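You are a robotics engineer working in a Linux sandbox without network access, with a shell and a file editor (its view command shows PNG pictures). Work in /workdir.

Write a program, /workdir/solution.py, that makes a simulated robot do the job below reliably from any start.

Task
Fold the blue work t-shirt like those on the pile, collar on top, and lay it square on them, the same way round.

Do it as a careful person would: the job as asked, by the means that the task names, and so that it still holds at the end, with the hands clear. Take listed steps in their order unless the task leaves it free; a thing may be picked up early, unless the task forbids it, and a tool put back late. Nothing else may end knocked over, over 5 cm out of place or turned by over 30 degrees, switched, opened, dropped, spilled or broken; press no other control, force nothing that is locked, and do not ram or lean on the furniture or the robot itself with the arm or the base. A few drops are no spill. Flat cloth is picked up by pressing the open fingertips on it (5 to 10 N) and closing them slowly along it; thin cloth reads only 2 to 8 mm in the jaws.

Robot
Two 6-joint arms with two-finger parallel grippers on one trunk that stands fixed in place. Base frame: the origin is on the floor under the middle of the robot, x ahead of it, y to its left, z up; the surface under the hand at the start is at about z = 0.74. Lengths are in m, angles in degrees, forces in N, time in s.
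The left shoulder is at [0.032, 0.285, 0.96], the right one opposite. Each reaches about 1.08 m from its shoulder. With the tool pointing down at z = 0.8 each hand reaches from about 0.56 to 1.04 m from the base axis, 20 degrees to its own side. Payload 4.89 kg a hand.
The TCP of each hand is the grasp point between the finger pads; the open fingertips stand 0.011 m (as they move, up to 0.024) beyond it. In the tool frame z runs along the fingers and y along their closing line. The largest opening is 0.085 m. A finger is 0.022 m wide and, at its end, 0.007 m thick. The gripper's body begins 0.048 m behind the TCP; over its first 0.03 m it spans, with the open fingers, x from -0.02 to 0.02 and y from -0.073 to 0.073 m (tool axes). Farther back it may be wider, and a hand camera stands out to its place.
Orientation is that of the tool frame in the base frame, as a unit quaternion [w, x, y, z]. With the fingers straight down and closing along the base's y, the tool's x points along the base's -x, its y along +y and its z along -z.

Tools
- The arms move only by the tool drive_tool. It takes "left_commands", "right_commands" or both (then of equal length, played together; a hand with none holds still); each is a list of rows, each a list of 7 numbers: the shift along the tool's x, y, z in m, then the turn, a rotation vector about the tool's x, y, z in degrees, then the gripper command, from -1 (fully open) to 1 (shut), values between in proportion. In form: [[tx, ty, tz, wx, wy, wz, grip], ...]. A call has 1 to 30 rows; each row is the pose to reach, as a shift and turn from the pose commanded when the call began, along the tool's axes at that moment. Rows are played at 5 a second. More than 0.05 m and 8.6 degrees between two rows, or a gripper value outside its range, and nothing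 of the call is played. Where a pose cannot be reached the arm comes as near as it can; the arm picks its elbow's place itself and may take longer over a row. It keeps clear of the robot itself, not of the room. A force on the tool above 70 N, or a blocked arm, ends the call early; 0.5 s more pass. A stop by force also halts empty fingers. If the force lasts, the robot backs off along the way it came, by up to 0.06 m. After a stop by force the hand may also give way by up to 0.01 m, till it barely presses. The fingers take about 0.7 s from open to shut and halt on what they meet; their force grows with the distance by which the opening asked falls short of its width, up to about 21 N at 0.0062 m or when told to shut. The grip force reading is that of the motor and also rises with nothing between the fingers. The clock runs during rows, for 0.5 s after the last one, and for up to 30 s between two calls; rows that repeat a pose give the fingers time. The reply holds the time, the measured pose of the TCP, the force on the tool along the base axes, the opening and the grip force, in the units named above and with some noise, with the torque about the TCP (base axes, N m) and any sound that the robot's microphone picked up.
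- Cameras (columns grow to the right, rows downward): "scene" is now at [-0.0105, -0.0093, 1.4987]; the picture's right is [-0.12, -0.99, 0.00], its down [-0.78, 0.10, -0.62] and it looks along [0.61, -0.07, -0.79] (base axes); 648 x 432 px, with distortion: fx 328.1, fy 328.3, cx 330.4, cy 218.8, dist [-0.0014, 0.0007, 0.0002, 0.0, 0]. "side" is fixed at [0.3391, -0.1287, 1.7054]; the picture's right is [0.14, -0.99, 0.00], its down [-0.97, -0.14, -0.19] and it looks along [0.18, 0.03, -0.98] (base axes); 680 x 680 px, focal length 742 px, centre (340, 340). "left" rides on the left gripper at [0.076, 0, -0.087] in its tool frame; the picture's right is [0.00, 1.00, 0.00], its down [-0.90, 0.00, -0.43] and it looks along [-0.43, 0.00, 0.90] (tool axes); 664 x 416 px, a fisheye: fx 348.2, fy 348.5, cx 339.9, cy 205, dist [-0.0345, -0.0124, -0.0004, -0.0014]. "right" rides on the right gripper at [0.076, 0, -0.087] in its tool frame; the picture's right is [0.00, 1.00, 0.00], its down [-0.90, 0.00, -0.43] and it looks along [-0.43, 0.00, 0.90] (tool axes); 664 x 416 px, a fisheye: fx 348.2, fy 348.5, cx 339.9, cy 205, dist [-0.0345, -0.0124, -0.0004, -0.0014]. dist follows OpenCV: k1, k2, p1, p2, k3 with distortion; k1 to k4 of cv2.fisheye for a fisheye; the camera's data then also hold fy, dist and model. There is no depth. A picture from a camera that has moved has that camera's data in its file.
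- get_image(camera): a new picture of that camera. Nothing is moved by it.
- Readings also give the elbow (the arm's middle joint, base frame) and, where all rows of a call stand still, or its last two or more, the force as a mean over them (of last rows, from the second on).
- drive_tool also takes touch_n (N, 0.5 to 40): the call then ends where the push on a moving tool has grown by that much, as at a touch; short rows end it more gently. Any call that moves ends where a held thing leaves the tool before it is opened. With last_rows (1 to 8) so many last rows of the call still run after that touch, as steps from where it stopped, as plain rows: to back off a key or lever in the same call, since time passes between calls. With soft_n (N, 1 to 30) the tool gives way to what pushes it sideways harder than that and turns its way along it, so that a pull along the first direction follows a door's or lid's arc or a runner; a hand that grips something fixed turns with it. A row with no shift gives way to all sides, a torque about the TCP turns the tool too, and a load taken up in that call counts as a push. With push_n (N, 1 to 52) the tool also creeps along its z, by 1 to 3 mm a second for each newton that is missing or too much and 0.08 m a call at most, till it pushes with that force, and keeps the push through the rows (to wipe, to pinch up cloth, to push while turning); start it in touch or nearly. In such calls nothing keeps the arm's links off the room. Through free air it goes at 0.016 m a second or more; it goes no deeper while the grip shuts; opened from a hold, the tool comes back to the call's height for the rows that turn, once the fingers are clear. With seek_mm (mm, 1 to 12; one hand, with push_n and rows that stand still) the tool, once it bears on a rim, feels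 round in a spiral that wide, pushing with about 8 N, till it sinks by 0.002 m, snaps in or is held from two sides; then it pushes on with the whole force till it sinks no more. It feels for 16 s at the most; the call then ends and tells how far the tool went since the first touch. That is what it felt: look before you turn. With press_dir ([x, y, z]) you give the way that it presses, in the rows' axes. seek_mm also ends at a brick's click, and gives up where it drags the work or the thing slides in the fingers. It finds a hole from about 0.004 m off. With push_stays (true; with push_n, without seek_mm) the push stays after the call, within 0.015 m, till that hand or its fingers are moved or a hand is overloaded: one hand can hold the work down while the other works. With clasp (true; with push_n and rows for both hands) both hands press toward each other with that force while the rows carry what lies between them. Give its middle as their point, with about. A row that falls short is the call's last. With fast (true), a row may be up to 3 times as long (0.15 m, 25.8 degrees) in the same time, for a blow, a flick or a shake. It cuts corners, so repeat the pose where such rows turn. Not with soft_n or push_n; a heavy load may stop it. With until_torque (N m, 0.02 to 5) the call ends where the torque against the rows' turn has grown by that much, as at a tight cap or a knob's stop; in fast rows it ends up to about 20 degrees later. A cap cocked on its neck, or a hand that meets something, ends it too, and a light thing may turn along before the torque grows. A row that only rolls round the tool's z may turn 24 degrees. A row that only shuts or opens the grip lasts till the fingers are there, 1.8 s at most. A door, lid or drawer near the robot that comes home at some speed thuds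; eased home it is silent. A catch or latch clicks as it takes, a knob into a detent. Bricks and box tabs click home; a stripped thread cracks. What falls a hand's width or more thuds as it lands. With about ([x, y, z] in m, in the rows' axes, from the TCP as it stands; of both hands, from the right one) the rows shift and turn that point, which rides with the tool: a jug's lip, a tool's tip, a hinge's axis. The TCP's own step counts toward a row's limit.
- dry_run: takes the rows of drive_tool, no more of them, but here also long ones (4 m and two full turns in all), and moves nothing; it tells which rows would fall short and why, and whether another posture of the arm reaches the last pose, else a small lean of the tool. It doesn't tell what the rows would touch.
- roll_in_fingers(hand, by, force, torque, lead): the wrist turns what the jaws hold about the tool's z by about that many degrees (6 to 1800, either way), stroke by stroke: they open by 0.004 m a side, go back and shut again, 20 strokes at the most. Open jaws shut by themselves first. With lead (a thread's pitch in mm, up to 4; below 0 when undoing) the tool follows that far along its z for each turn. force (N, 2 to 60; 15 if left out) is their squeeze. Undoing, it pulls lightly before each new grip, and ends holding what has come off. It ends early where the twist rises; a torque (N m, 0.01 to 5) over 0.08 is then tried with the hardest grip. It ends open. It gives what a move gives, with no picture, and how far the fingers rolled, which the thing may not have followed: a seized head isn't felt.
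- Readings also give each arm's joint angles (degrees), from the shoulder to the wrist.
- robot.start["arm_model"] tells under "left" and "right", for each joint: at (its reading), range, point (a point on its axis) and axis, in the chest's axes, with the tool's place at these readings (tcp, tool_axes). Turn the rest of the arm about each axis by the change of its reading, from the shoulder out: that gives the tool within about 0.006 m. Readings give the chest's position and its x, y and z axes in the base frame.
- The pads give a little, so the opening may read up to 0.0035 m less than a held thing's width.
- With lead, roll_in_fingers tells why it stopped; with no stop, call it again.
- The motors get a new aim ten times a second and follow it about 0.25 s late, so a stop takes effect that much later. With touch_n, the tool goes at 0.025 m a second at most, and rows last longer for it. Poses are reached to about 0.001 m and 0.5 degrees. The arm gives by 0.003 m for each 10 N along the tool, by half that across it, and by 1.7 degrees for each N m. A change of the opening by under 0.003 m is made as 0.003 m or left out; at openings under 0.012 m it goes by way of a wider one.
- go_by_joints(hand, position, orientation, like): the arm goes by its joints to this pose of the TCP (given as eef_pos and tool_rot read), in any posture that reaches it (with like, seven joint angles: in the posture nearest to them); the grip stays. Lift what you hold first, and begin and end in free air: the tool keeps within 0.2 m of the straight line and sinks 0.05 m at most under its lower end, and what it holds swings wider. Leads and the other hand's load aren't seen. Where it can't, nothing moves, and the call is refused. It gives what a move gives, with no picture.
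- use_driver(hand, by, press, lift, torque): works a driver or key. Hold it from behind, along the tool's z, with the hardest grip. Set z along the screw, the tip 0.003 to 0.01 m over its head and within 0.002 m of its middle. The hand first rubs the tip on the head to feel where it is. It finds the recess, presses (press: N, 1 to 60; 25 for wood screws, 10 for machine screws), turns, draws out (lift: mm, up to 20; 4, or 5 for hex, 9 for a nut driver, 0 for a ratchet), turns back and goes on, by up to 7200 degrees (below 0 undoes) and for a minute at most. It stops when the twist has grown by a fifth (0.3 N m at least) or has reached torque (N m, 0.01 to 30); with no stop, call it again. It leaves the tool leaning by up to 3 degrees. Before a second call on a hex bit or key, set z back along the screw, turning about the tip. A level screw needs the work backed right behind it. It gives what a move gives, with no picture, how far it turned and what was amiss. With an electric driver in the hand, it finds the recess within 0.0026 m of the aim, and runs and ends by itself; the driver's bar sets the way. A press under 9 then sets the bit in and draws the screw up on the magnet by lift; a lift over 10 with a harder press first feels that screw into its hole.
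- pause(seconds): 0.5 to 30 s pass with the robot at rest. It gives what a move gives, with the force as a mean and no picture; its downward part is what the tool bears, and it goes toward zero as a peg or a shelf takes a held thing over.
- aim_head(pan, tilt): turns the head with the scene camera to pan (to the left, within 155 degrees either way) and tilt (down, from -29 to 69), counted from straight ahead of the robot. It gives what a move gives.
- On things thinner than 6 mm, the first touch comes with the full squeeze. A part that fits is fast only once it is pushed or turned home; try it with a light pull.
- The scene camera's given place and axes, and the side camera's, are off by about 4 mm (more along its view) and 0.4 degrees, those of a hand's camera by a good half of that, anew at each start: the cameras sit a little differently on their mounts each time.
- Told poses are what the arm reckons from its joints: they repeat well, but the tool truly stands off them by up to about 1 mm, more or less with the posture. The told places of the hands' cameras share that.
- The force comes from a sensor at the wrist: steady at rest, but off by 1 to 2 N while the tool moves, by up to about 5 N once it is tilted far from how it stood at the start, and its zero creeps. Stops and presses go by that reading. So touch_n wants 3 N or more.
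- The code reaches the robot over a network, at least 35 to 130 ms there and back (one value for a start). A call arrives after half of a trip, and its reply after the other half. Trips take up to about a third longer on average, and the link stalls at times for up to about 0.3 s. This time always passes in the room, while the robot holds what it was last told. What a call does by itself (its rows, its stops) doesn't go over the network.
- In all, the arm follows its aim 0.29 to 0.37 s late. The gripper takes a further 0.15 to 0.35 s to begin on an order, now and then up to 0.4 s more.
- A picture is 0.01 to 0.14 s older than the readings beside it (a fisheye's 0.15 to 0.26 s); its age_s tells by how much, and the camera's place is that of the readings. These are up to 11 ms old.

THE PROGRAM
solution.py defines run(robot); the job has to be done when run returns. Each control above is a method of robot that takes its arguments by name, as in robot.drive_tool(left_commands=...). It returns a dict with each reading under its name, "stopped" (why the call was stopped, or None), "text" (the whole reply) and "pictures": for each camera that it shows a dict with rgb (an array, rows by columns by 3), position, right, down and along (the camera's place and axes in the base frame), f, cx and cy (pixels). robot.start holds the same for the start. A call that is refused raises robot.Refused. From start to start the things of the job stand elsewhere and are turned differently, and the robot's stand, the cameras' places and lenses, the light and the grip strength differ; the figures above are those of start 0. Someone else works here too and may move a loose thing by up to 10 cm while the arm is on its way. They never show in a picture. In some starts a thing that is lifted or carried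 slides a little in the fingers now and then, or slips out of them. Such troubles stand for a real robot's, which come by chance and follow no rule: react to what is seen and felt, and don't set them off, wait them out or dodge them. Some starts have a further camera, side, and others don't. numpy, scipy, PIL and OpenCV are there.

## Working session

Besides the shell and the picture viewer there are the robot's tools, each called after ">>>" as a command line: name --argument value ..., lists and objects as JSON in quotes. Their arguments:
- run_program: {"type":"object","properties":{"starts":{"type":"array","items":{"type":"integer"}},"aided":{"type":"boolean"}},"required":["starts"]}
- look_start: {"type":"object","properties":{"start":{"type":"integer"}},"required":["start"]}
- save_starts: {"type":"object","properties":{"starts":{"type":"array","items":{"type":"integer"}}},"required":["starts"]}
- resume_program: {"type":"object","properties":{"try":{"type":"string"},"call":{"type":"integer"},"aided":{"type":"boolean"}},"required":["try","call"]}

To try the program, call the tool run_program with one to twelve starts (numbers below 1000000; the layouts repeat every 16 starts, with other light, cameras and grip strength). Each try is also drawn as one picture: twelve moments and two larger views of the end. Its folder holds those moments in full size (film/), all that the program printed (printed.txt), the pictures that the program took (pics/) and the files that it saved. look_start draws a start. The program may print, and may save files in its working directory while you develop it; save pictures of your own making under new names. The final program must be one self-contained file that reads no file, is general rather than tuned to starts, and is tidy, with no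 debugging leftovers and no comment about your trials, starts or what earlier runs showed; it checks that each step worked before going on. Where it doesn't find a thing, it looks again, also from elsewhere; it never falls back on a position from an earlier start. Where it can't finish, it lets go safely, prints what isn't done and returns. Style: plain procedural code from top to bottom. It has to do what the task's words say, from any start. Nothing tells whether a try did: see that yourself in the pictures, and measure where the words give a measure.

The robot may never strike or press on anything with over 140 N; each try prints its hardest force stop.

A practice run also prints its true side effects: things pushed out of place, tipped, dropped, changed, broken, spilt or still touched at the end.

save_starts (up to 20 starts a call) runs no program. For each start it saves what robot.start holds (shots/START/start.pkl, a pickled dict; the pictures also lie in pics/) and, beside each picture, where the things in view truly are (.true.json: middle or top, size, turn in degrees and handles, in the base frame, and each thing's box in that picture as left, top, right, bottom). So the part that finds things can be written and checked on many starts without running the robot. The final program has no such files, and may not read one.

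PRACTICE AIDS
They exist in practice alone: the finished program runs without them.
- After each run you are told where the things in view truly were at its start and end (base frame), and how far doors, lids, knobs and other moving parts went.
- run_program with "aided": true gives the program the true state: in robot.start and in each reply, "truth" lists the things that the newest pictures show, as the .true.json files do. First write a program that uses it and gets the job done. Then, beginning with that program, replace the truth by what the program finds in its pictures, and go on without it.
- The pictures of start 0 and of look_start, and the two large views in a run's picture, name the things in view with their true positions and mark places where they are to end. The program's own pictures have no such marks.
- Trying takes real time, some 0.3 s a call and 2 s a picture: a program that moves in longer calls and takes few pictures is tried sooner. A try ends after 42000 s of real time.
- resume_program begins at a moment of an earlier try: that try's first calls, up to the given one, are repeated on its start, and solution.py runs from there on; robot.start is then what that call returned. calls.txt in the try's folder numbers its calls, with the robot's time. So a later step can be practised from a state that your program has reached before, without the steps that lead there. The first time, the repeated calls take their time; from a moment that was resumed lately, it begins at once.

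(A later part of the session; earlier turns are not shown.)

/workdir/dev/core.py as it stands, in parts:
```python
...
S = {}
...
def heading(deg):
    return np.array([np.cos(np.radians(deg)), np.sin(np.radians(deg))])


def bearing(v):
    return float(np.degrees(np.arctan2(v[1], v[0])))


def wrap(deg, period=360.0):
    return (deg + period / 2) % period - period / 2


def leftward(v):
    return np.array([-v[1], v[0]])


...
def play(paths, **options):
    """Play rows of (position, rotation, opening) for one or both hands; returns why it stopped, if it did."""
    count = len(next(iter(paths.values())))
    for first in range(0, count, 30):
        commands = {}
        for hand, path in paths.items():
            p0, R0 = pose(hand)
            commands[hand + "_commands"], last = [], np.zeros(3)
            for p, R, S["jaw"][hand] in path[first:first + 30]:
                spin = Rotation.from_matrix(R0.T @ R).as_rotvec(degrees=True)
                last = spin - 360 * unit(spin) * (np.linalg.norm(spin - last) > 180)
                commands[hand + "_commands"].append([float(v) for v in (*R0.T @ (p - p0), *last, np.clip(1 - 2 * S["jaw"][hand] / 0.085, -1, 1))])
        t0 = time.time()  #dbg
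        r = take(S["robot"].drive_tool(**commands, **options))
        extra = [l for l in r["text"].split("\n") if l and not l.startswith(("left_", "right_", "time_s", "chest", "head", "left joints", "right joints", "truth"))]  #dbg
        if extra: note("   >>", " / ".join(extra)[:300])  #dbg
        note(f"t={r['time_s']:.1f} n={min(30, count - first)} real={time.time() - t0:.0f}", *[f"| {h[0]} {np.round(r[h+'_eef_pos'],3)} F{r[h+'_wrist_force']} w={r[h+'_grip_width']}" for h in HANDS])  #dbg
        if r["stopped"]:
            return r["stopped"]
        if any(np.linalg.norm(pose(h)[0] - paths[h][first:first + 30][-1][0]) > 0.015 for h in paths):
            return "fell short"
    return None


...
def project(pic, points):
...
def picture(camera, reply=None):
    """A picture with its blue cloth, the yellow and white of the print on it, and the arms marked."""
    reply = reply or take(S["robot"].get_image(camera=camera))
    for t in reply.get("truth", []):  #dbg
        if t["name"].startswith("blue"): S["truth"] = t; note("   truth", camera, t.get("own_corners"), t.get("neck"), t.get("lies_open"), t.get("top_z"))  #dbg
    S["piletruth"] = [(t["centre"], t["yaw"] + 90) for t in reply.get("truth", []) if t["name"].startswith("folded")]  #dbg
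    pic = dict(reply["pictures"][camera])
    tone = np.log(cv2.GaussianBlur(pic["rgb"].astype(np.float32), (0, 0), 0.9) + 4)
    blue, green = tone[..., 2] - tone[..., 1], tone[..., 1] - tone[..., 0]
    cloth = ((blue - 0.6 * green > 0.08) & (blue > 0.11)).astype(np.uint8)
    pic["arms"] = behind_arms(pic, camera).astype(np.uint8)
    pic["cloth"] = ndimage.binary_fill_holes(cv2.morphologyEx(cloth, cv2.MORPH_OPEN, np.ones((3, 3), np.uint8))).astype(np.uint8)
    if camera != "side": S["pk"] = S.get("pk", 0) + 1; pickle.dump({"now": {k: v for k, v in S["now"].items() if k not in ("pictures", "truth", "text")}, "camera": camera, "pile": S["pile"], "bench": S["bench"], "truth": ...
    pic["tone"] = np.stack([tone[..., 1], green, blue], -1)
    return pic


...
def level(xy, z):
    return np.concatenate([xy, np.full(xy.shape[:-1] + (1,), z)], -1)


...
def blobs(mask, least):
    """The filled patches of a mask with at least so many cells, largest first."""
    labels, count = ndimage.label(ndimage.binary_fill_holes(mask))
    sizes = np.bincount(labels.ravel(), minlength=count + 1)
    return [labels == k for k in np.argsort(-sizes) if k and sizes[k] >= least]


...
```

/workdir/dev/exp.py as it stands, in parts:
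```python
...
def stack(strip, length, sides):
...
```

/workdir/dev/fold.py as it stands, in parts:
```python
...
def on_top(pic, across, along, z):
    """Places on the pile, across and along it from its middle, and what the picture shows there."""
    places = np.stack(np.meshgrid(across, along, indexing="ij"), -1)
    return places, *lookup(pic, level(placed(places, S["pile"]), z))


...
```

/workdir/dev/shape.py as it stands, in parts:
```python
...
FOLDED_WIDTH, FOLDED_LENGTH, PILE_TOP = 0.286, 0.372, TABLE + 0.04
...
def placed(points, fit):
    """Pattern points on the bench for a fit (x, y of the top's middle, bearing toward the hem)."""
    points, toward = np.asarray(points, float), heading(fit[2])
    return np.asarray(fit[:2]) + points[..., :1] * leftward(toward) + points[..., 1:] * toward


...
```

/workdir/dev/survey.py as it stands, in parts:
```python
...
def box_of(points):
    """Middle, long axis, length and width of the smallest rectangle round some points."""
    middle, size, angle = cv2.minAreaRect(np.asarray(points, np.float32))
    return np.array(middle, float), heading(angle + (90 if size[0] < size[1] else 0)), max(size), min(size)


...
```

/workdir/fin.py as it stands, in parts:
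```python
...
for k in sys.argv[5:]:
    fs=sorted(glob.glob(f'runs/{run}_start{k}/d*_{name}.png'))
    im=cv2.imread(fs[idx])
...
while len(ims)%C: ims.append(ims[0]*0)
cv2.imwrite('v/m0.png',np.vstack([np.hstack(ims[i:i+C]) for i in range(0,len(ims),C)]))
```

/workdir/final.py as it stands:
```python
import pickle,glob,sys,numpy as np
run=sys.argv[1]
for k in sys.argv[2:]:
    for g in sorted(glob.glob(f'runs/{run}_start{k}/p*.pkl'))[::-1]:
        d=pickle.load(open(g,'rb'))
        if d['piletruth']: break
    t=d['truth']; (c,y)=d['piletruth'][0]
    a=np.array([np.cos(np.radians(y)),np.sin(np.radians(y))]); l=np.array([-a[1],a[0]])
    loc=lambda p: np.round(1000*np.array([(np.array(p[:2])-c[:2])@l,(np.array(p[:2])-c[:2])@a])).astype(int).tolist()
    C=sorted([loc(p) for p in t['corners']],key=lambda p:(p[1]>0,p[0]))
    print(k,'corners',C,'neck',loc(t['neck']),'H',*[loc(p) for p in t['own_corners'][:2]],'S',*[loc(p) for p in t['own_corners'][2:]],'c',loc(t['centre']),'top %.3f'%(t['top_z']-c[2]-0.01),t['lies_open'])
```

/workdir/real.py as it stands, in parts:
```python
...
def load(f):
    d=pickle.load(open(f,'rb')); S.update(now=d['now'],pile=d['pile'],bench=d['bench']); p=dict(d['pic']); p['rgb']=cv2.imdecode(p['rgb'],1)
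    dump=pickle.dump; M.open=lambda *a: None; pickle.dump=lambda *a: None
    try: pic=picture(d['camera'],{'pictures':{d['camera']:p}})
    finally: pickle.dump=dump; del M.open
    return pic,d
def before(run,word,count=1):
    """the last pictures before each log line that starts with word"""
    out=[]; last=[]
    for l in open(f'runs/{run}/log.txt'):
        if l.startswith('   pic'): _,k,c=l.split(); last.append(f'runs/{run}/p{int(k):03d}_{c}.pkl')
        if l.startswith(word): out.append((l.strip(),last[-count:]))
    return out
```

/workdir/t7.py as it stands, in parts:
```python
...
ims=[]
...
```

```bash
cd /workdir && export OMP_NUM_THREADS=1 OPENBLAS_NUM_THREADS=1 && python3 final.py 026 33 36 38 40 42 44 46 47; for r in 022 023 025 027 028 029 030; do echo $r; ls -d runs/${r}_*; python3 final.py $r 5; done; ls -d runs/031*; cat real.py; diff old/dev031/fold.py dev/fold.py
```

```text
33 corners [[-148, -151], [137, -158], [-137, 140], [144, 144]] neck [-4, 148] H [65, 144] [-80, 142] S [30, -8] [-37, -6] c [-2, -13] top 0.044 0.27
36 corners [[-162, -166], [123, -160], [-135, 152], [122, 147]] neck [3, 153] H [103, 111] [-63, 125] S [46, 46] [-48, 13] c [-8, -16] top 0.040 0.28
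38 corners [[-128, -154], [141, -151], [-135, 145], [113, 161]] neck [-3, 163] H [14, 147] [-78, 119] S [39, 21] [-62, 22] c [-4, -11] top 0.046 0.26
40 corners [[-149, -159], [137, -156], [-122, 150], [148, 142]] neck [21, 147] H [60, 161] [-31, 148] S [37, 0] [-53, 15] c [2, -14] top 0.037 0.27
42 corners [[-143, -151], [145, -173], [-123, 149], [136, 147]] neck [-5, 154] H [69, 106] [-87, 119] S [37, 2] [-48, 29] c [-2, -20] top 0.051 0.28
44 corners [[-121, -171], [153, -156], [-132, 144], [117, 163]] neck [-16, 148] H [25, 137] [-56, 141] S [51, 17] [-56, 37] c [1, -12] top 0.041 0.27
46 corners [[-129, -159], [147, -140], [-137, 152], [121, 153]] neck [-17, 160] H [14, 129] [-53, 133] S [53, 19] [-58, 37] c [0, -12] top 0.045 0.26
47 corners [[-140, -172], [141, -167], [-144, 127], [115, 145]] neck [-18, 130] H [28, 128] [-78, 126] S [46, -16] [-63, 14] c [-6, -28] top 0.044 0.26
022
runs/022_start5
5 corners [[-138, -181], [136, -181], [-147, 110], [131, 120]] neck [-5, 124] H [49, 127] [-61, 107] S [51, 9] [-57, 23] c [-7, -33] top 0.050 0.26
023
runs/023_start5
5 corners [[-134, -185], [139, -182], [-130, 133], [116, 136]] neck [-9, 157] H [51, 120] [-54, 115] S [59, 0] [-52, 19] c [-3, -32] top 0.041 0.29
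025
runs/025_start5
5 corners [[-131, -180], [136, -173], [-154, 151], [140, 163]] neck [-28, 190] H [120, 109] [-100, 98] S [-28, 98] [17, 114] c [-1, -9] top 0.044 0.33
027
runs/027_start5
5 corners [[-138, -183], [146, -173], [-136, 111], [130, 102]] neck [-36, 40] H [41, 107] [-51, 96] S [59, 49] [-54, 63] c [-1, -24] top 0.059 0.25
028
runs/028_start5
5 corners [[-120, -209], [156, -186], [-124, 92], [142, 138]] neck [-4, 124] H [39, 84] [-64, 67] S [62, -33] [-22, 46] c [12, -51] top 0.058 0.28
029
runs/029_start5
5 corners [[-101, -151], [178, -100], [-134, 168], [100, 226]] neck [-30, 186] H [36, 129] [-59, 90] S [72, 42] [-35, 91] c [20, 20] top 0.054 0.29
030
runs/030_start5
5 corners [[-140, -155], [134, -165], [-115, 182], [129, 156]] neck [-14, 175] H [95, 112] [-59, 127] S [55, 37] [-54, 74] c [-4, -4] top 0.045 0.29
runs/031_start48
runs/031_start49
runs/031_start51
runs/031_start52
runs/031_start53
runs/031_start55
runs/031_start56
runs/031_start57
runs/031_start58
runs/031_start60
runs/031_start62
runs/031_start63
import pickle, glob, sys
import solution as M
from solution import *
M.note=lambda *a: None
M.save=lambda *a: None
def load(f):
    d=pickle.load(open(f,'rb')); S.update(now=d['now'],pile=d['pile'],bench=d['bench']); p=dict(d['pic']); p['rgb']=cv2.imdecode(p['rgb'],1)
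    dump=pickle.dump; M.open=lambda *a: None; pickle.dump=lambda *a: None
    try: pic=picture(d['camera'],{'pictures':{d['camera']:p}})
    finally: pickle.dump=dump; del M.open
    return pic,d
def before(run,word,count=1):
    """the last pictures before each log line that starts with word"""
    out=[]; last=[]
    for l in open(f'runs/{run}/log.txt'):
        if l.startswith('   pic'): _,k,c=l.split(); last.append(f'runs/{run}/p{int(k):03d}_{c}.pkl')
        if l.startswith(word): out.append((l.strip(),last[-count:]))
    return out
5,6c5,6
<     """Where the fingertips are over the bench, and how the tools are turned."""
<     return {h: fingertips(h)[:2] for h in HANDS}, {h: pose(h)[1] for h in HANDS}
---
>     """Where the hands hold the cloth over the bench, and how the tools are turned."""
>     return {h: held_point(h)[:2] for h in HANDS}, {h: pose(h)[1] for h in HANDS}
40c40
<     if not take_hold({"left": (tip, inward, 0.04), "right": (corner, heading(fit[2] + 135), 0.04)}, 15, S["near width"], S["near inset"], {h: inward for h in HANDS}):
---
>     if not take_hold({"left": (tip, inward, 0.06), "right": (corner, heading(fit[2] + 135), 0.04)}, 15, S["near width"], S["near inset"], {h: inward for h in HANDS}):
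43c43,46
<     flap = {h: (crossing(far, (starts[h], inward)) - starts[h]) @ inward - S["width"] for h in HANDS}
---
>     slack = sleeve_end(fit) - tip
>     starts["left"] += unit(slack) * max(np.linalg.norm(slack) - 0.012, 0)
>     note("slack", slack)  #dbg
>     flap = {h: (crossing(far, (starts[h], inward)) - starts[h]) @ inward - STRIP for h in HANDS}
52a56
>     watch_hands("pulled")  #dbg
65c69
<         short[h] -= np.clip(2 * ((far - crossing(near, (starts[h], inward))) @ inward - S["width"]), 0, 0.06)
---
>         short[h] -= np.clip(2 * ((far - crossing(near, (starts[h], inward))) @ inward - STRIP), 0, 0.085)
70c74
<     return np.array([*(far - inward * S["width"] / 2 + toward * ((fit[:2] - far) @ toward)), bearing(toward)])
---
>     return np.array([*(far - inward * STRIP / 2 + toward * ((fit[:2] - far) @ toward)), bearing(toward)])
93c97
<     if np.percentile(np.abs(halves - FOLDED_WIDTH / 2), 90) > S["strip tol"] or abs(length - LENGTH) > 0.035:
---
>     if np.percentile(np.abs(halves - STRIP / 2), 90) > S["strip tol"] or abs(length - LENGTH) > 0.035:
101c105
<     part = length / 2 - 0.075
---
>     part = length / 2 - 0.055
115c119
<         across = np.median((side - guess[:2]) @ outward) - (S["width"] - span) / 2 if len(side) else span / 2
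---
>         across = np.median((side - guess[:2]) @ outward) - (STRIP - span) / 2 if len(side) else span / 2
124,155d127
< def rear_finger(xy, way, R, up, opened, lean):
<     """The row that puts the fingertip which is behind along the way so high over xy, the one in front raised by the lean."""
<     tilt = turned(np.cross(at(way, 0), UP), lean)
<     return touching(xy, tilt @ R, opened, up) + tilt @ at(way * opened / 2, 0), tilt @ R, opened
< 
< 
< def lay_hem(guess, span):
<     """Set the hem down short of the shoulders, open the fingers in front as far as those and gather them into the jaws as well."""
<     way, width = -heading(guess[2]), 0.084
< 
<     def finger(xy, R, on, *rest):
<         return rear_finger(xy + way * (on - width / 2), way, R, *rest)
< 
<     for path in ([(-0.03, 0.07, 0.0, 10), (-0.008, 0.045, 0.0, 20)], [(0.006, 0.017, 0.0, 20)]):
<         middle = find_shoulders(guess, span)
<         guess = np.array([*(middle + way * top_edge(span / 2)), guess[2]])
<         targets = {h: (middle + way * (width / 2 - S["deep"]) - OUT[h] * leftward(way) * span / 2, way) for h in HANDS}
<         goals = grasp_turns(targets, 0, {h: way for h in HANDS}, {h: guess[2] + 90 for h in HANDS})
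<         if not goals or move({h: [finger(*goals[h], *step) for step in path] for h in HANDS}, 0.025, 1) or not both_hold():
<             raise Trouble("the hem could not be set down")
<     set_jaws(HANDS, 0.016)
<     path = [(0.0, 0.017, s * width, 20) for s in (0.45, 0.72, 1, 1, 1)] + [(0.0, 0.01, width, 0), (0.0, 0.003, width, -3.5)]
<     move({h: [finger(*goals[h], *step) for step in path] for h in HANDS}, 0.025)
<     note("torques", *[S["now"].get(h + "_ft_torque") for h in HANDS], *[pose(h)[1][:, 2] for h in HANDS])  #dbg
<     watch_hands("open")  #dbg
<     path = [(0.0, up, s * width, lean) for s, up, lean in ((0.8, 0.003, -5), (0.6, 0.003, -6), (0.4, 0.003, -7), (0.2, 0.004, -7), (0, 0.005, -5), (0, 0.005, -5))]
<     if play({h: [finger(*goals[h], *step) for step in path] for h in HANDS}) or max(opening(h) for h in HANDS) > 0.016:
<         set_jaws(HANDS, 0.0)
<     if not all(S["least"] < opening(h) < 0.02 for h in HANDS):
<         raise Trouble("the shoulders could not be taken")
< 
< 
157c129
<     """Lay the hem over the sleeves up to the shoulders and take both; returns the packet's lengths below and above the jaws."""
---
>     """Lay the hem over the sleeves, so far short of the top that the shirt gets as long as those on the pile; returns its fit."""
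160c132
<     pull = max(fit[1] - max(left_end(S["pile"]) + 0.4, 0.33), 0.0)
---
>     pull = max(fit[1] - max(left_end(S["pile"]) + 0.47, 0.45), 0.0)
162c134
<     if not any(take_hold(targets, leeway, S["hem width"], S["hem width"] / 2, ways, yaws, S["least"] - 0.002) for leeway in (0, 30)):
---
>     if not any(take_hold(targets, leeway, S["hem width"], S["hem width"] / 2, ways, yaws, 0.004) for leeway in (0, 30)):
168,170c140,155
<     lay_hem(np.array([*(fit[:2] - way * pull), fit[2]]), span)
<     above = S["deep"] + top_edge(span / 2)
<     return (length - S["hem width"] - above) / 2 - 0.014, above - 0.023
---
>     fit = np.array([*(find_shoulders(np.array([*(fit[:2] - way * pull), fit[2]]), span) + way * top_edge(span / 2)), fit[2]])
>     carry([({h: at(placed([OUT[h] * (span + S["pull"]) / 2, S["short"] + S["hem width"] + back], fit), TABLE + up) for h in HANDS},
>             {h: down(yaws[h]) for h in HANDS}, way, S["hem tip"]) for back, up in ((0.015, 0.05), (0.0, 0.022))], 0.025)
>     set_free(way, 0.03, S["hem width"] + 0.012, 0.004)
>     watch_hands("hem")  #dbg
>     return fit
> 
> 
> def take_fold(fit):
>     """Pinch the fold of the packet near both its ends."""
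>     way, depth = -heading(fit[2]), (LENGTH + S["short"]) / 2 - 0.02
>     ways, yaws = {h: way for h in HANDS}, {h: fit[2] + 90 for h in HANDS}
>     targets = {h: (placed([OUT[h] * (STRIP / 2 - S["fold side"]), depth], fit), way, 0) for h in HANDS}
>     if not any(take_hold(targets, leeway, S["fold width"], S["fold inset"], ways, yaws, 0.004) for leeway in (0, 30)):
>         raise Trouble("the fold could not be taken")
>     watch_hands("fold")  #dbg
229,230c214,215
< def hanging_at(middle, height, angle, span, turns, floor=TABLE):
<     """Poses that hold the packet's shoulders level about a middle, its collar end at this bearing; the turns are those for bearing 0."""
---
> def hanging_at(middle, height, angle, span, floor=TABLE):
>     """The station at which the hands hold the packet's fold level about a middle, its print facing along this bearing."""
232,239c217
<     return tips, {h: turned(UP, angle) @ turns[h] for h in HANDS}, heading(angle), S["last tip"], floor
< 
< 
< def draping(pile, span, turns, hang, above):
<     """Poses that let the hanging packet down on the pile, its fold first."""
<     path = [(-0.012, hang + 0.03), (-0.012, hang - 0.02), (0.4 * hang, 0.75 * hang), (0.75 * hang, 0.4 * hang), (hang - 0.03, 0.05), (hang, S["last up"])]
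<     start = S["on"] - (hang + above) / 2
<     return [hanging_at(placed([0, start + along], pile), PILE_TOP + up, pile[2], span + S["pull"], turns, PILE_TOP) for along, up in path]
---
>     return tips, {h: down(angle + 90) for h in HANDS}, heading(angle), S["last tip"], floor
242,257c220,223
< def stroke_turns(pile, along):
<     """The tools' turns with which both hands can put their fingertips so far along the pile, one behind the other, or None."""
<     options = {}
<     for h in HANDS:
<         turns = [(abs(tilt), down(pile[2] + 90, tilt)) for tilt in range(-45, 46, 5)]
<         turns = [(cost, touching(placed([OUT[h] * S["stroke side"], along], pile), R, 0.085, PILE_TOP - TABLE), R) for cost, R in turns]
<         options[h] = [(cost, p, R) for cost, p, R in turns if all(reaches(h, p + up * UP, R, PILE_TOP) for up in (0, 0.085))]
<     poses = best_pair(options, 0.085, lambda h, p, R: (p - at(0.12 * heading(pile[2]), 0), R))
<     return poses and {h: poses[h][1] for h in HANDS}
< 
< 
< def hangs_free(pile):
<     """Whether the packet keeps clear of the robot's shoulders where it hangs over the pile's near end."""
<     packet = beads([(*(at(placed([a, -0.2], pile), PILE_TOP + up) for a in (-0.14, 0.14)), 0.02) for up in (0.1, 0.2)])
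<     arms = [limbs(h, at(placed([0.12 * OUT[h], -0.15], pile), PILE_TOP + 0.23), down(pile[2] + 90), 0.0) for h in HANDS]
<     return all(gap(packet, beads(arm[-3:])) > 0 for arm in arms)
---
> def draping(pile, span):
>     """Stations that let the hanging packet down over the far edge of the pile and trail it to the near one."""
>     path = [(0.19, 0.375), (0.19, 0.315), (0.13, 0.255), (0.0, 0.155), (-0.1, 0.07), (S["jaws"], S["last up"])]
>     return [hanging_at(placed([0, along], pile), PILE_TOP + up, pile[2], span, PILE_TOP) for along, up in path]
261,263c227,228
<     """The nearest place to the left at which both hands can lay the shirt on the pile without leaning far."""
<     turns = {h: down(90) for h in HANDS}
<     start = carrying(*hanging_at(np.array([0.55, -0.2]), TABLE + 0.3, -20, 0.23, turns))
---
>     """The nearest place to the left at which both hands can lay the shirt on the pile and let go of it without leaning too far."""
>     start = carrying(*hanging_at(np.array([0.6, -0.2]), TABLE + 0.42, -20, 0.22))
266,267c231,233
<             trial = pile + [-0.12 * shift * (pile[2] > 0), max(shift - 0.02, 0), turn]
<             if hangs_free(trial) and stroke_turns(trial, 0.15) and route(start, draping(trial + [0, 0, 3 * (shift > 0)], 0.235, turns, 0.25, 0.12)):
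---
>             trial = pile + [0.01 - 0.12 * shift * (pile[2] > 0), max(shift - 0.02, 0) - 0.01, turn]
>             ways = route(start, draping(trial, 0.215) + [hanging_at(placed([0, -0.225], trial), PILE_TOP + S["last up"], trial[2], 0.215, PILE_TOP)])
>             if ways and all(way[0][1][2, 2] < -S["steep"] and way[-1][1][2, 2] < -0.8 for way in ways.values()):
272,302c238,248
< def inspect_packet(hang):
<     """Check that the packet hangs from the hands only as far down as it does with the hem in the jaws."""
<     tips = [fingertips(h) for h in HANDS]
<     top, side = np.mean(tips, 0), unit(tips[0] - tips[1])
<     across, depth = np.meshgrid(np.arange(-0.115, 0.115, 0.002), np.arange(0.06, hang + 0.15, 0.002))
<     pic = head_picture(top - UP * hang)
<     save("hang", pic["rgb"][..., ::-1])  #dbg
<     found = blobs(lookup(pic, top + across[..., None] * side - depth[..., None] * UP)[0], 3000)
<     if found: note("packet", "hang", hang, (depth * found[0]).max(0)[::14])  #dbg
<     if not found or np.median((depth * found[0]).max(0)) > hang + 0.06:
<         raise Trouble("the hem has slipped out of the jaws")
< 
< 
< def lay_on_pile(angle, hang, above):
<     """Lift the packet, whose fold lies at this bearing from the hands, and let it down on the pile with its other face up."""
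<     way = heading(angle)
<     starts, turns = in_hand()
<     start, span = (starts["left"] + starts["right"]) / 2, np.linalg.norm(starts["left"] - starts["right"])
<     turns = {h: turned(UP, -angle) @ turns[h] for h in HANDS}
< 
<     def swing(*stations):
<         return [hanging_at(np.array([x, y]), TABLE + up, turn, span + S["pull"], turns) for x, y, up, turn in stations]
< 
<     ways = draping(S["pile"], span, turns, hang, above)
<     risen = [*(start + way * 0.6 * hang), hang + 0.07, angle]
<     shown = [strip_x() - 0.04, max(left_end(S["pile"]) + 0.18, 0.05), hang + 0.2, 0.0]
<     goal = [*np.mean(list(ways[0][0].values()), 0)[:2], hang + 0.07, S["pile"][2]]
<     note("last grip", start, span, hang, above)  #dbg
<     carry(swing([*start, 0.03, angle], [*(start + way * 0.25 * hang), 0.65 * hang, angle], *np.linspace(risen, shown, 7)), 0.04, 3)
<     inspect_packet(hang)
<     carry(swing(*np.linspace(shown, goal, 5)[1:-1]) + ways[:1], 0.04, 3)
---
> def lay_on_pile(angle):
>     """Lift the packet by its fold, which lies at this bearing from its collar, and let it down on the pile with its other face up."""
>     way, hang = -heading(angle), 0.33
>     starts = in_hand()[0]
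>     start, span = (starts["left"] + starts["right"]) / 2, np.linalg.norm(starts["left"] - starts["right"]) + S["pull"]
>     ways = draping(S["pile"], span)
>     risen = [*(start + way * 0.5 * hang), hang + 0.1, angle]
>     goal = [*np.mean(list(ways[0][0].values()), 0)[:2], hang + 0.1, S["pile"][2]]
>     path = [[*start, 0.03, angle], [*(start + way * 0.25 * hang), 0.65 * hang, angle], *np.linspace(risen, goal, 8)[:-1]]
>     note("last grip", start, span, hang)  #dbg
>     carry([hanging_at(np.array([x, y]), TABLE + up, turn, span) for x, y, up, turn in path] + ways[:1], 0.04, 3)
306,326c252
<     watch("down", at(S["pile"], TABLE))  #dbg
<     way = heading(S["pile"][2])
<     jaws = (np.mean(list(in_hand()[0].values()), 0) - S["pile"][:2]) @ way
<     set_free(way, 0.035, 0.035, -0.012, PILE_TOP)
<     watch_hands("swept")  #dbg
<     smooth_out(jaws + 0.07 - S["deep"])
< 
< 
< def smooth_out(first):
<     """Unroll the collar end in strokes, the first from so far along the pile: the near fingers hold the shirt down, the far ones go on."""
<     pile, turns = S["pile"], stroke_turns(S["pile"], 0.135)
<     if not turns:
<         raise Trouble("a place is out of reach")
<     note("strokes", first, *[f"{h} {turns[h][:, 2].round(2)} {yaw_of(turns[h]):.0f}" for h in HANDS])  #dbg
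<     for along, press, lean in np.linspace([first, 0.005, 8], [0.09, 0.003, 2], 3):
<         opens = [(press, 0.085 * s, 10 + (lean - 10) * s) for s in (0.24, 0.43, 0.62, 0.81, 1, 1, 1)]
<         for path in ([(up, 0.004, 10) for up in (0.08, 0.03, press)], opens + [(0.03, 0.085, 0), (0.075, 0.085, 0)]):
<             if move({h: [rear_finger(placed([OUT[h] * S["stroke side"], along], pile), heading(pile[2]), turns[h], PILE_TOP - TABLE + up, *rest)
<                          for up, *rest in path] for h in HANDS}, 0.03):
<                 raise Trouble("the collar could not be stroked out")
<         watch_hands("stroke")  #dbg
---
>     set_free(-heading(S["pile"][2]), 0.035, S["last sweep"], S["last sink"], PILE_TOP)
376c302
<     if jut > 0.02 or (np.abs(letters - below - [0, 0.012, 0]) > [0.025, 0.025, 8]).any():
---
>     if jut > 0.022 or (np.abs(letters - below - [0, 0.012, 0]) > [0.025, 0.025, 8]).any():
```

```bash
cd /workdir && export OMP_NUM_THREADS=1 OPENBLAS_NUM_THREADS=1 && cat > outl.py <<'E'
# outl.py RUN WORD IDX STARTS : outline of the stacked shirt in the true pile frame
import sys
from real import *
run,word,idx=sys.argv[1],sys.argv[2],int(sys.argv[3]); ims=[]
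for k in sys.argv[4:]:
    b=before(f'{run}_start{k}',word)
    if not b: continue
    pic,d=load(b[idx][1][0])
    (c,y)=d['piletruth'][0]; mine=S['pile'].copy(); S['pile']=np.array([c[0],c[1],y])
    steps=np.arange(-0.24,0.24,0.001)
    places,cloth,seen,tone=on_top(pic,steps,steps,PILE_TOP+0.008)
    m=blobs(cloth,5000)[0]
    rows_=[j for j in range(len(steps)) if m[:,j].sum()>200]
    L=np.array([steps[m[:,j]].max() for j in rows_]); R=np.array([steps[m[:,j]].min() for j in rows_])
    cols=[i for i in range(len(steps)) if m[i].sum()>250]
    F=np.array([steps[m[i]].min() for i in cols]); T=np.array([steps[m[i]].max() for i in cols])
    mid,ax,ln,wd=box_of(places[m])
    f=lambda a:np.round(1000*np.array(a)).astype(int).tolist()
    t=d['truth']; a=heading(y); loc=lambda p:f([(np.array(p[:2])-c[:2])@leftward(a),(np.array(p[:2])-c[:2])@a])
    print(k,'L',f([np.interp(s,steps[rows_],L) for s in (-.15,-.08,0,.06,.11)]),'R',f([np.interp(s,steps[rows_],R) for s in (-.15,-.08,0,.06,.11)]),'ext',f([L.max(),R.min(),F.min(),T.max()]),'out',f([L.max()-np.median(L),np.median(R)-R.min(),np.median(F)-F.min(),T.max()-np.median(T)]),'box',f([ln,wd]),round(wrap(bearing(ax)-90,180),1),'fill %.2f'%(m.sum()*1e-6/ln/wd),'mine',loc(mine),round(mine[2]-y,1))
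    print('     ',sorted([loc(p) for p in t['corners']],key=lambda p:(p[1]>0,p[0])),'neck',loc(t['neck']),'H',*[loc(p) for p in t['own_corners'][:2]])
    u,v,ok=project(pic,level(placed(places,S['pile']),PILE_TOP+0.008))
    im=cv2.remap(pic['rgb'][...,::-1].copy(),u.astype('f4'),v.astype('f4'),cv2.INTER_LINEAR)
    im=(255*np.clip(im/np.percentile(im,97),0,1)**0.7).astype('u1').transpose(1,0,2)[::-1,::-1].copy()
    cv2.rectangle(im,(240-143,240-186),(240+143,240+186),(0,255,255),1); cv2.putText(im,k,(5,25),0,0.8,(0,0,255),2); ims.append(im[15:-15,40:-40])
C=4
while len(ims)%C: ims.append(ims[0]*0)
cv2.imwrite('v/m0.png',np.vstack([np.hstack(ims[i:i+C]) for i in range(0,len(ims),C)]))
E
python3 outl.py 032 "top view" -1 48 50 51 52 54 55 57 59 62; cp v/m0.png v/m1.png; python3 outl.py 032 "top view" 0 48 50 51 52
```

```text
48 L [134, 142, 154, 145, 132] R [-149, -154, -159, -161, -138] ext [159, -165, -203, 176] out [19, 12, 1, 24] box [379, 324] 0.0 fill 0.85 mine [-7, 1] -0.5
      [[-139, -196], [115, -197], [-128, 146], [156, 131]] neck [17, 162] H [87, 104] [-105, 92]
50 L [143, 148, 150, 152, 136] R [-143, -149, -155, -159, -151] ext [152, -163, -201, 176] out [4, 13, 3, 19] box [373, 315] 2.3 fill 0.90 mine [-4, 2] -0.5
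      [[-132, -195], [126, -188], [-143, 145], [138, 150]] neck [-11, 164] H [150, 113] [-127, 93]
51 L [135, 138, 145, 147, 138] R [-139, -153, -164, -158, -145] ext [148, -170, -196, 175] out [10, 19, 4, 20] box [369, 318] -2.7 fill 0.87 mine [-2, 4] 0.1
      [[-132, -185], [129, -182], [-179, 116], [119, 154]] neck [-11, 165] H [71, 116] [-164, 112]
52 L [129, 133, 130, 131, 131] R [-147, -152, -163, -156, -150] ext [134, -169, -200, 166] out [3, 17, 2, 17] box [366, 302] 0.7 fill 0.90 mine [-6, 4] -0.5
      [[-136, -194], [129, -190], [-166, 126], [109, 135]] neck [-18, 156] H [45, 113] [-144, 125]
54 L [139, 142, 152, 147, 141] R [-139, -142, -147, -155, -146] ext [159, -156, -194, 172] out [16, 13, 2, 13] box [365, 315] 0.8 fill 0.88 mine [-3, 4] 0.0
      [[-141, -182], [131, -185], [-132, 149], [167, 137]] neck [1, 170] H [93, 117] [-127, 99]
55 L [134, 139, 146, 153, 142] R [-144, -151, -167, -150, -144] ext [154, -174, -193, 184] out [11, 24, 5, 16] box [379, 326] -4.5 fill 0.86 mine [0, 4] -0.1
      [[-137, -181], [118, -182], [-154, 147], [140, 154]] neck [-4, 175] H [71, 109] [-161, 92]
57 L [128, 132, 143, 150, 141] R [-147, -153, -156, -164, -145] ext [151, -164, -188, 190] out [14, 12, 2, 20] box [378, 315] -2.0 fill 0.87 mine [-3, 5] 0.3
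      [[-135, -184], [112, -178], [-166, 144], [154, 144]] neck [-11, 179] H [95, 136] [-108, 109]
59 L [139, 143, 156, 155, 149] R [-136, -150, -150, -158, -146] ext [163, -158, -197, 172] out [17, 9, 2, 21] box [367, 321] -1.9 fill 0.87 mine [-2, 3] -0.2
      [[-129, -181], [128, -192], [-154, 145], [155, 129]] neck [12, 159] H [86, 115] [-132, 109]
62 L [128, 126, 136, 144, 146] R [-159, -159, -161, -160, -147] ext [149, -163, -191, 173] out [17, 4, 2, 16] box [361, 311] -1.9 fill 0.90 mine [-3, 4] -0.2
      [[-150, -176], [116, -186], [-168, 151], [142, 134]] neck [-11, 167] H [67, 102] [-157, 129]
48 L [128, 122, 125, 127, 125] R [-138, -134, -140, -140, -140] ext [129, -142, -188, 148] out [4, 4, 2, 12] box [336, 269] 0.4 fill 0.94 mine [-7, 1] -0.5
      [[193, -53], [163, 219], [815, 305], [839, 37]] neck [843, 166] H [190, 116] [188, 30]
50 L [133, 127, 128, 129, 130] R [-134, -131, -136, -137, -137] ext [133, -139, -187, 149] out [4, 5, 2, 12] box [337, 270] 0.5 fill 0.94 mine [-4, 2] -0.5
      [[239, -49], [215, 205], [879, 256], [896, 7]] neck [884, 144] H [244, 115] [258, -4]
51 L [125, 123, 129, 130, 130] R [-133, -129, -133, -133, -133] ext [132, -136, -185, 148] out [6, 4, 1, 14] box [333, 268] 0.0 fill 0.93 mine [-2, 4] 0.1
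      [[260, -97], [188, 139], [806, 336], [881, 98]] neck [855, 229] H [212, 59] [241, -23]
52 L [128, 125, 129, 130, 132] R [-132, -131, -134, -138, -136] ext [132, -139, -185, 151] out [4, 6, 1, 12] box [336, 271] 0.0 fill 0.94 mine [-6, 4] -0.5
      [[342, -134], [206, 108], [783, 415], [912, 197]] neck [860, 308] H [253, 25] [301, -63]
```

View /workdir/v/m1.png

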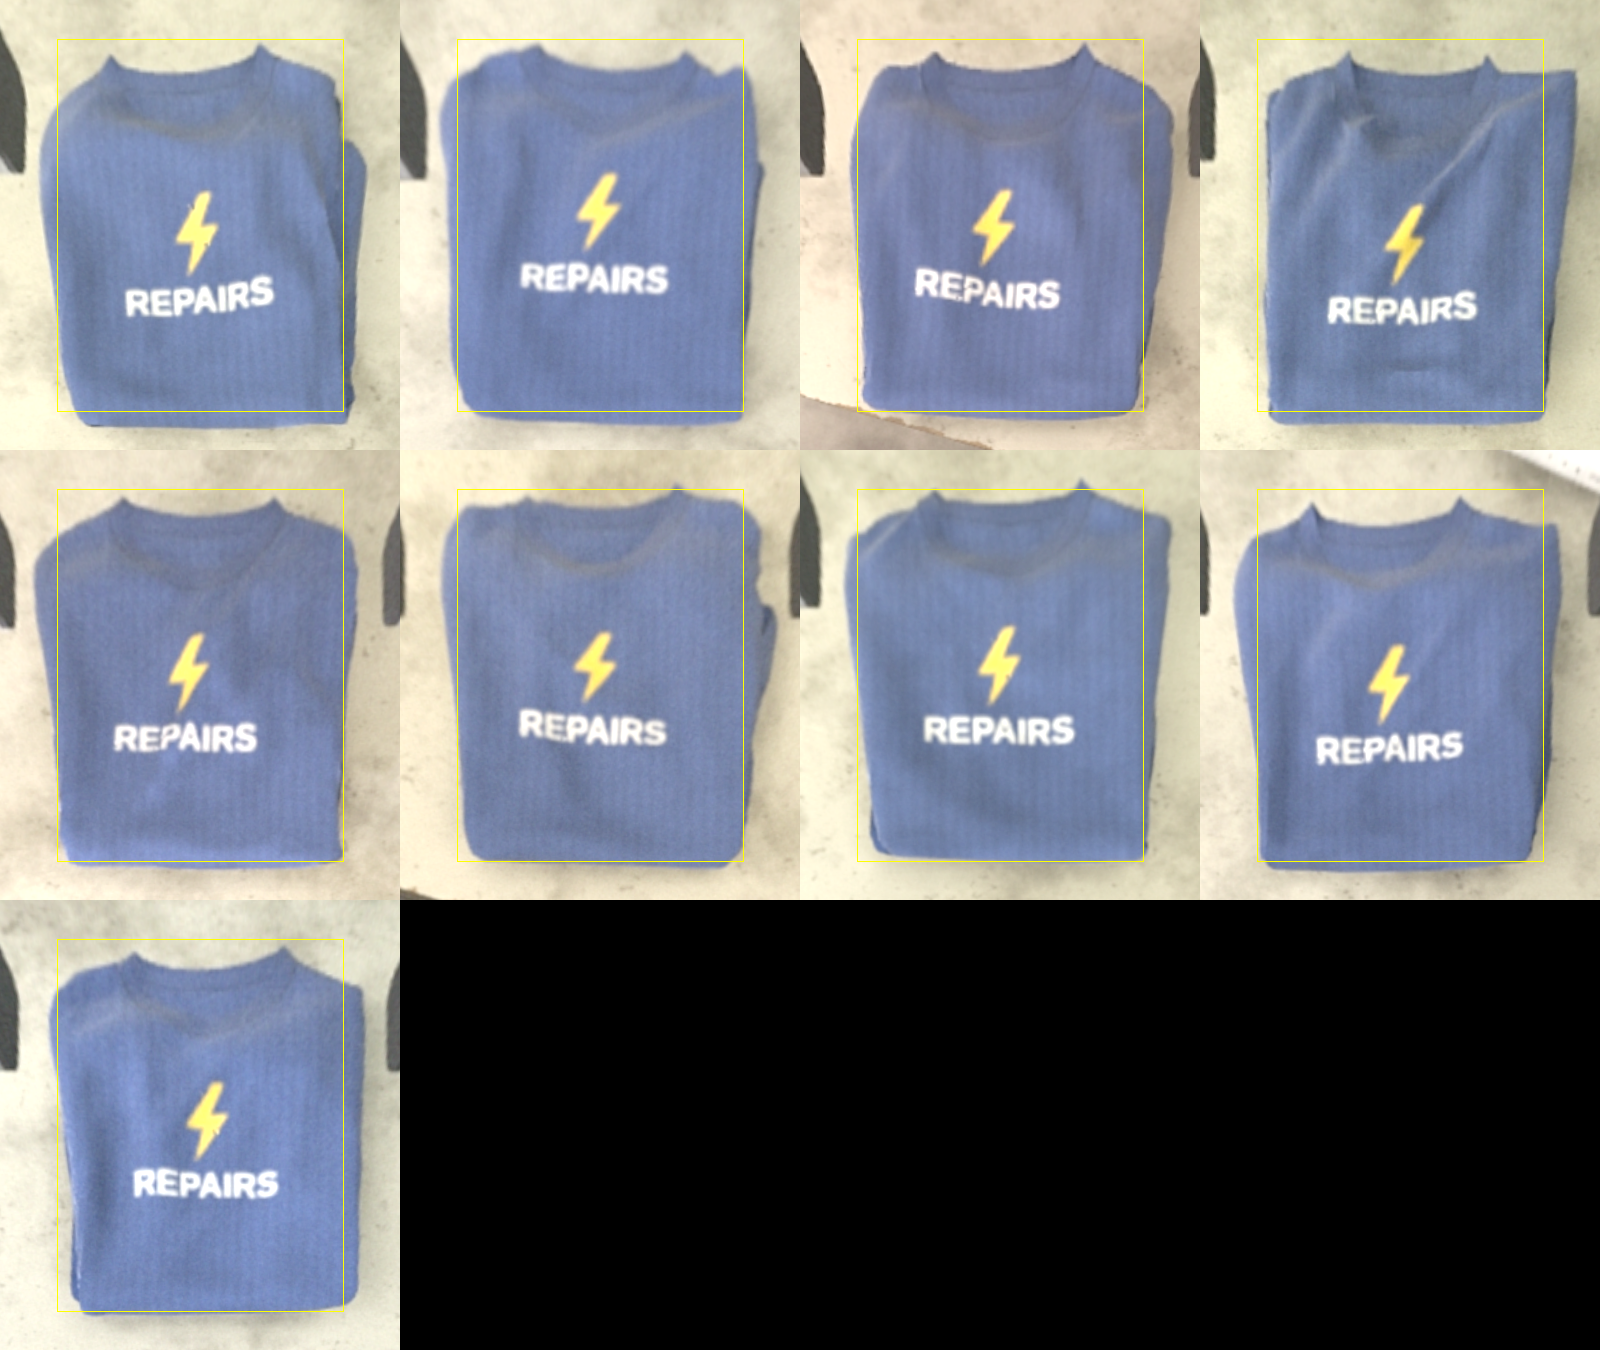

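View /workdir/v/m0.png

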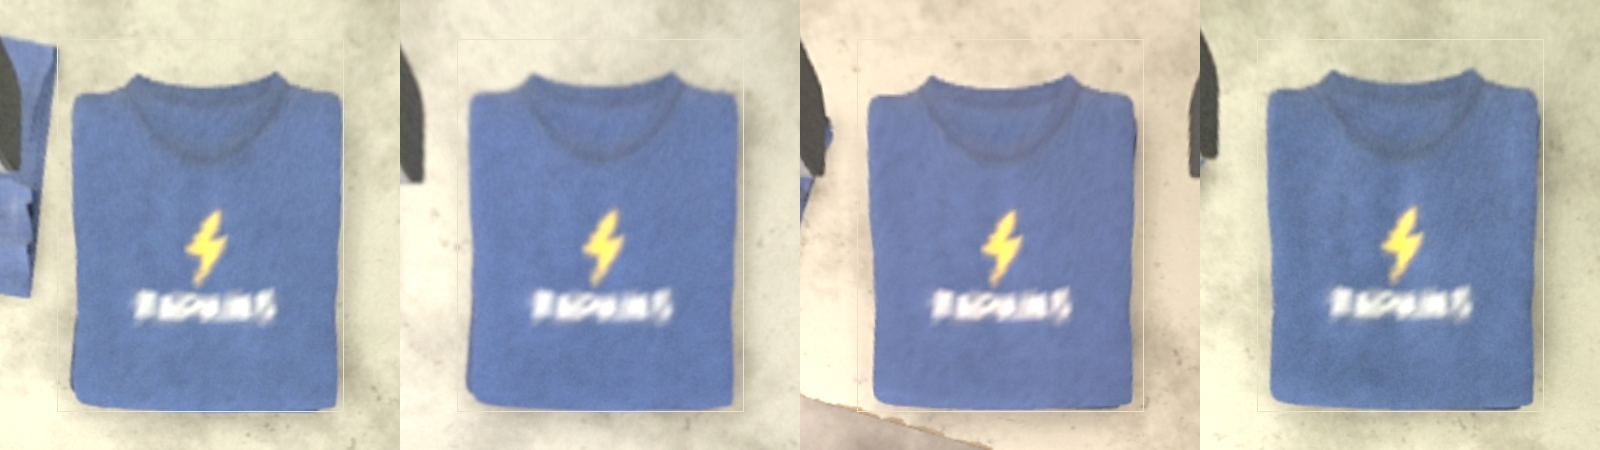

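```bash
cd /workdir && export OMP_NUM_THREADS=1 OPENBLAS_NUM_THREADS=1 && cat > t33.py <<'E'
from real import *
ims=[]
for run in ['032_start54','032_start50']:
  fs=sorted(glob.glob(f'runs/{run}/p*.pkl'))
  for f in [fs[2],fs[5],fs[4],before(run,'top view')[0][1][0]]:
    pic,d=load(f)
    if not d['piletruth']: continue
    (c,y)=d['piletruth'][0]; S['pile']=np.array([c[0],c[1],y]); a=heading(y)
    print(f,d['piletruth'],'cam',np.round([(pic['position'][:2]-S['pile'][:2])@leftward(a),(pic['position'][:2]-S['pile'][:2])@a,pic['position'][2]],3))
    steps=np.arange(-0.24,0.24,0.001)
    places=np.stack(np.meshgrid(steps,steps,indexing='ij'),-1)
    u,v,ok=project(pic,level(placed(places,S['pile']),0.765))
    im=cv2.remap(pic['rgb'][...,::-1].copy(),u.astype('f4'),v.astype('f4'),cv2.INTER_LINEAR)
    im=(255*np.clip(im/np.percentile(im,97),0,1)**0.7).astype('u1').transpose(1,0,2)[::-1,::-1].copy()
    cv2.rectangle(im,(240-143,240-186),(240+143,240+186),(0,255,255),1); cv2.putText(im,f[9:],(45,45),0,0.6,(0,0,255),2); ims.append(im[15:-15,40:-40])
C=4
while len(ims)%C: ims.append(ims[0]*0)
cv2.imwrite('v/m0.png',np.vstack([np.hstack(ims[i:i+C]) for i in range(0,len(ims),C)]))
E
python3 t33.py
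```

```text
runs/032_start54/p003_right.pkl [([0.538, -0.295, 0.769], -13.0), ([0.553, -0.291, 0.749], -15.0)] cam [ 0.296 -0.124  1.133]
runs/032_start54/p006_right.pkl [([0.538, -0.295, 0.769], -13.0)] cam [-0.03  -0.11   1.288]
runs/032_start54/p005_scene.pkl [([0.538, -0.295, 0.769], -13.0)] cam [ 0.129 -0.592  1.512]
runs/032_start54/p045_right.pkl [([0.538, -0.295, 0.769], -13.0), ([0.553, -0.291, 0.749], -15.0)] cam [-0.002 -0.243  1.228]
runs/032_start50/p003_right.pkl [([0.532, -0.461, 0.769], 3.0), ([0.547, -0.454, 0.749], 0.0)] cam [0.25  0.025 1.151]
runs/032_start50/p077_right.pkl [([0.532, -0.461, 0.769], 3.0), ([0.547, -0.454, 0.749], 0.0)] cam [-1.000e-03 -2.460e-01  1.228e+00]
```

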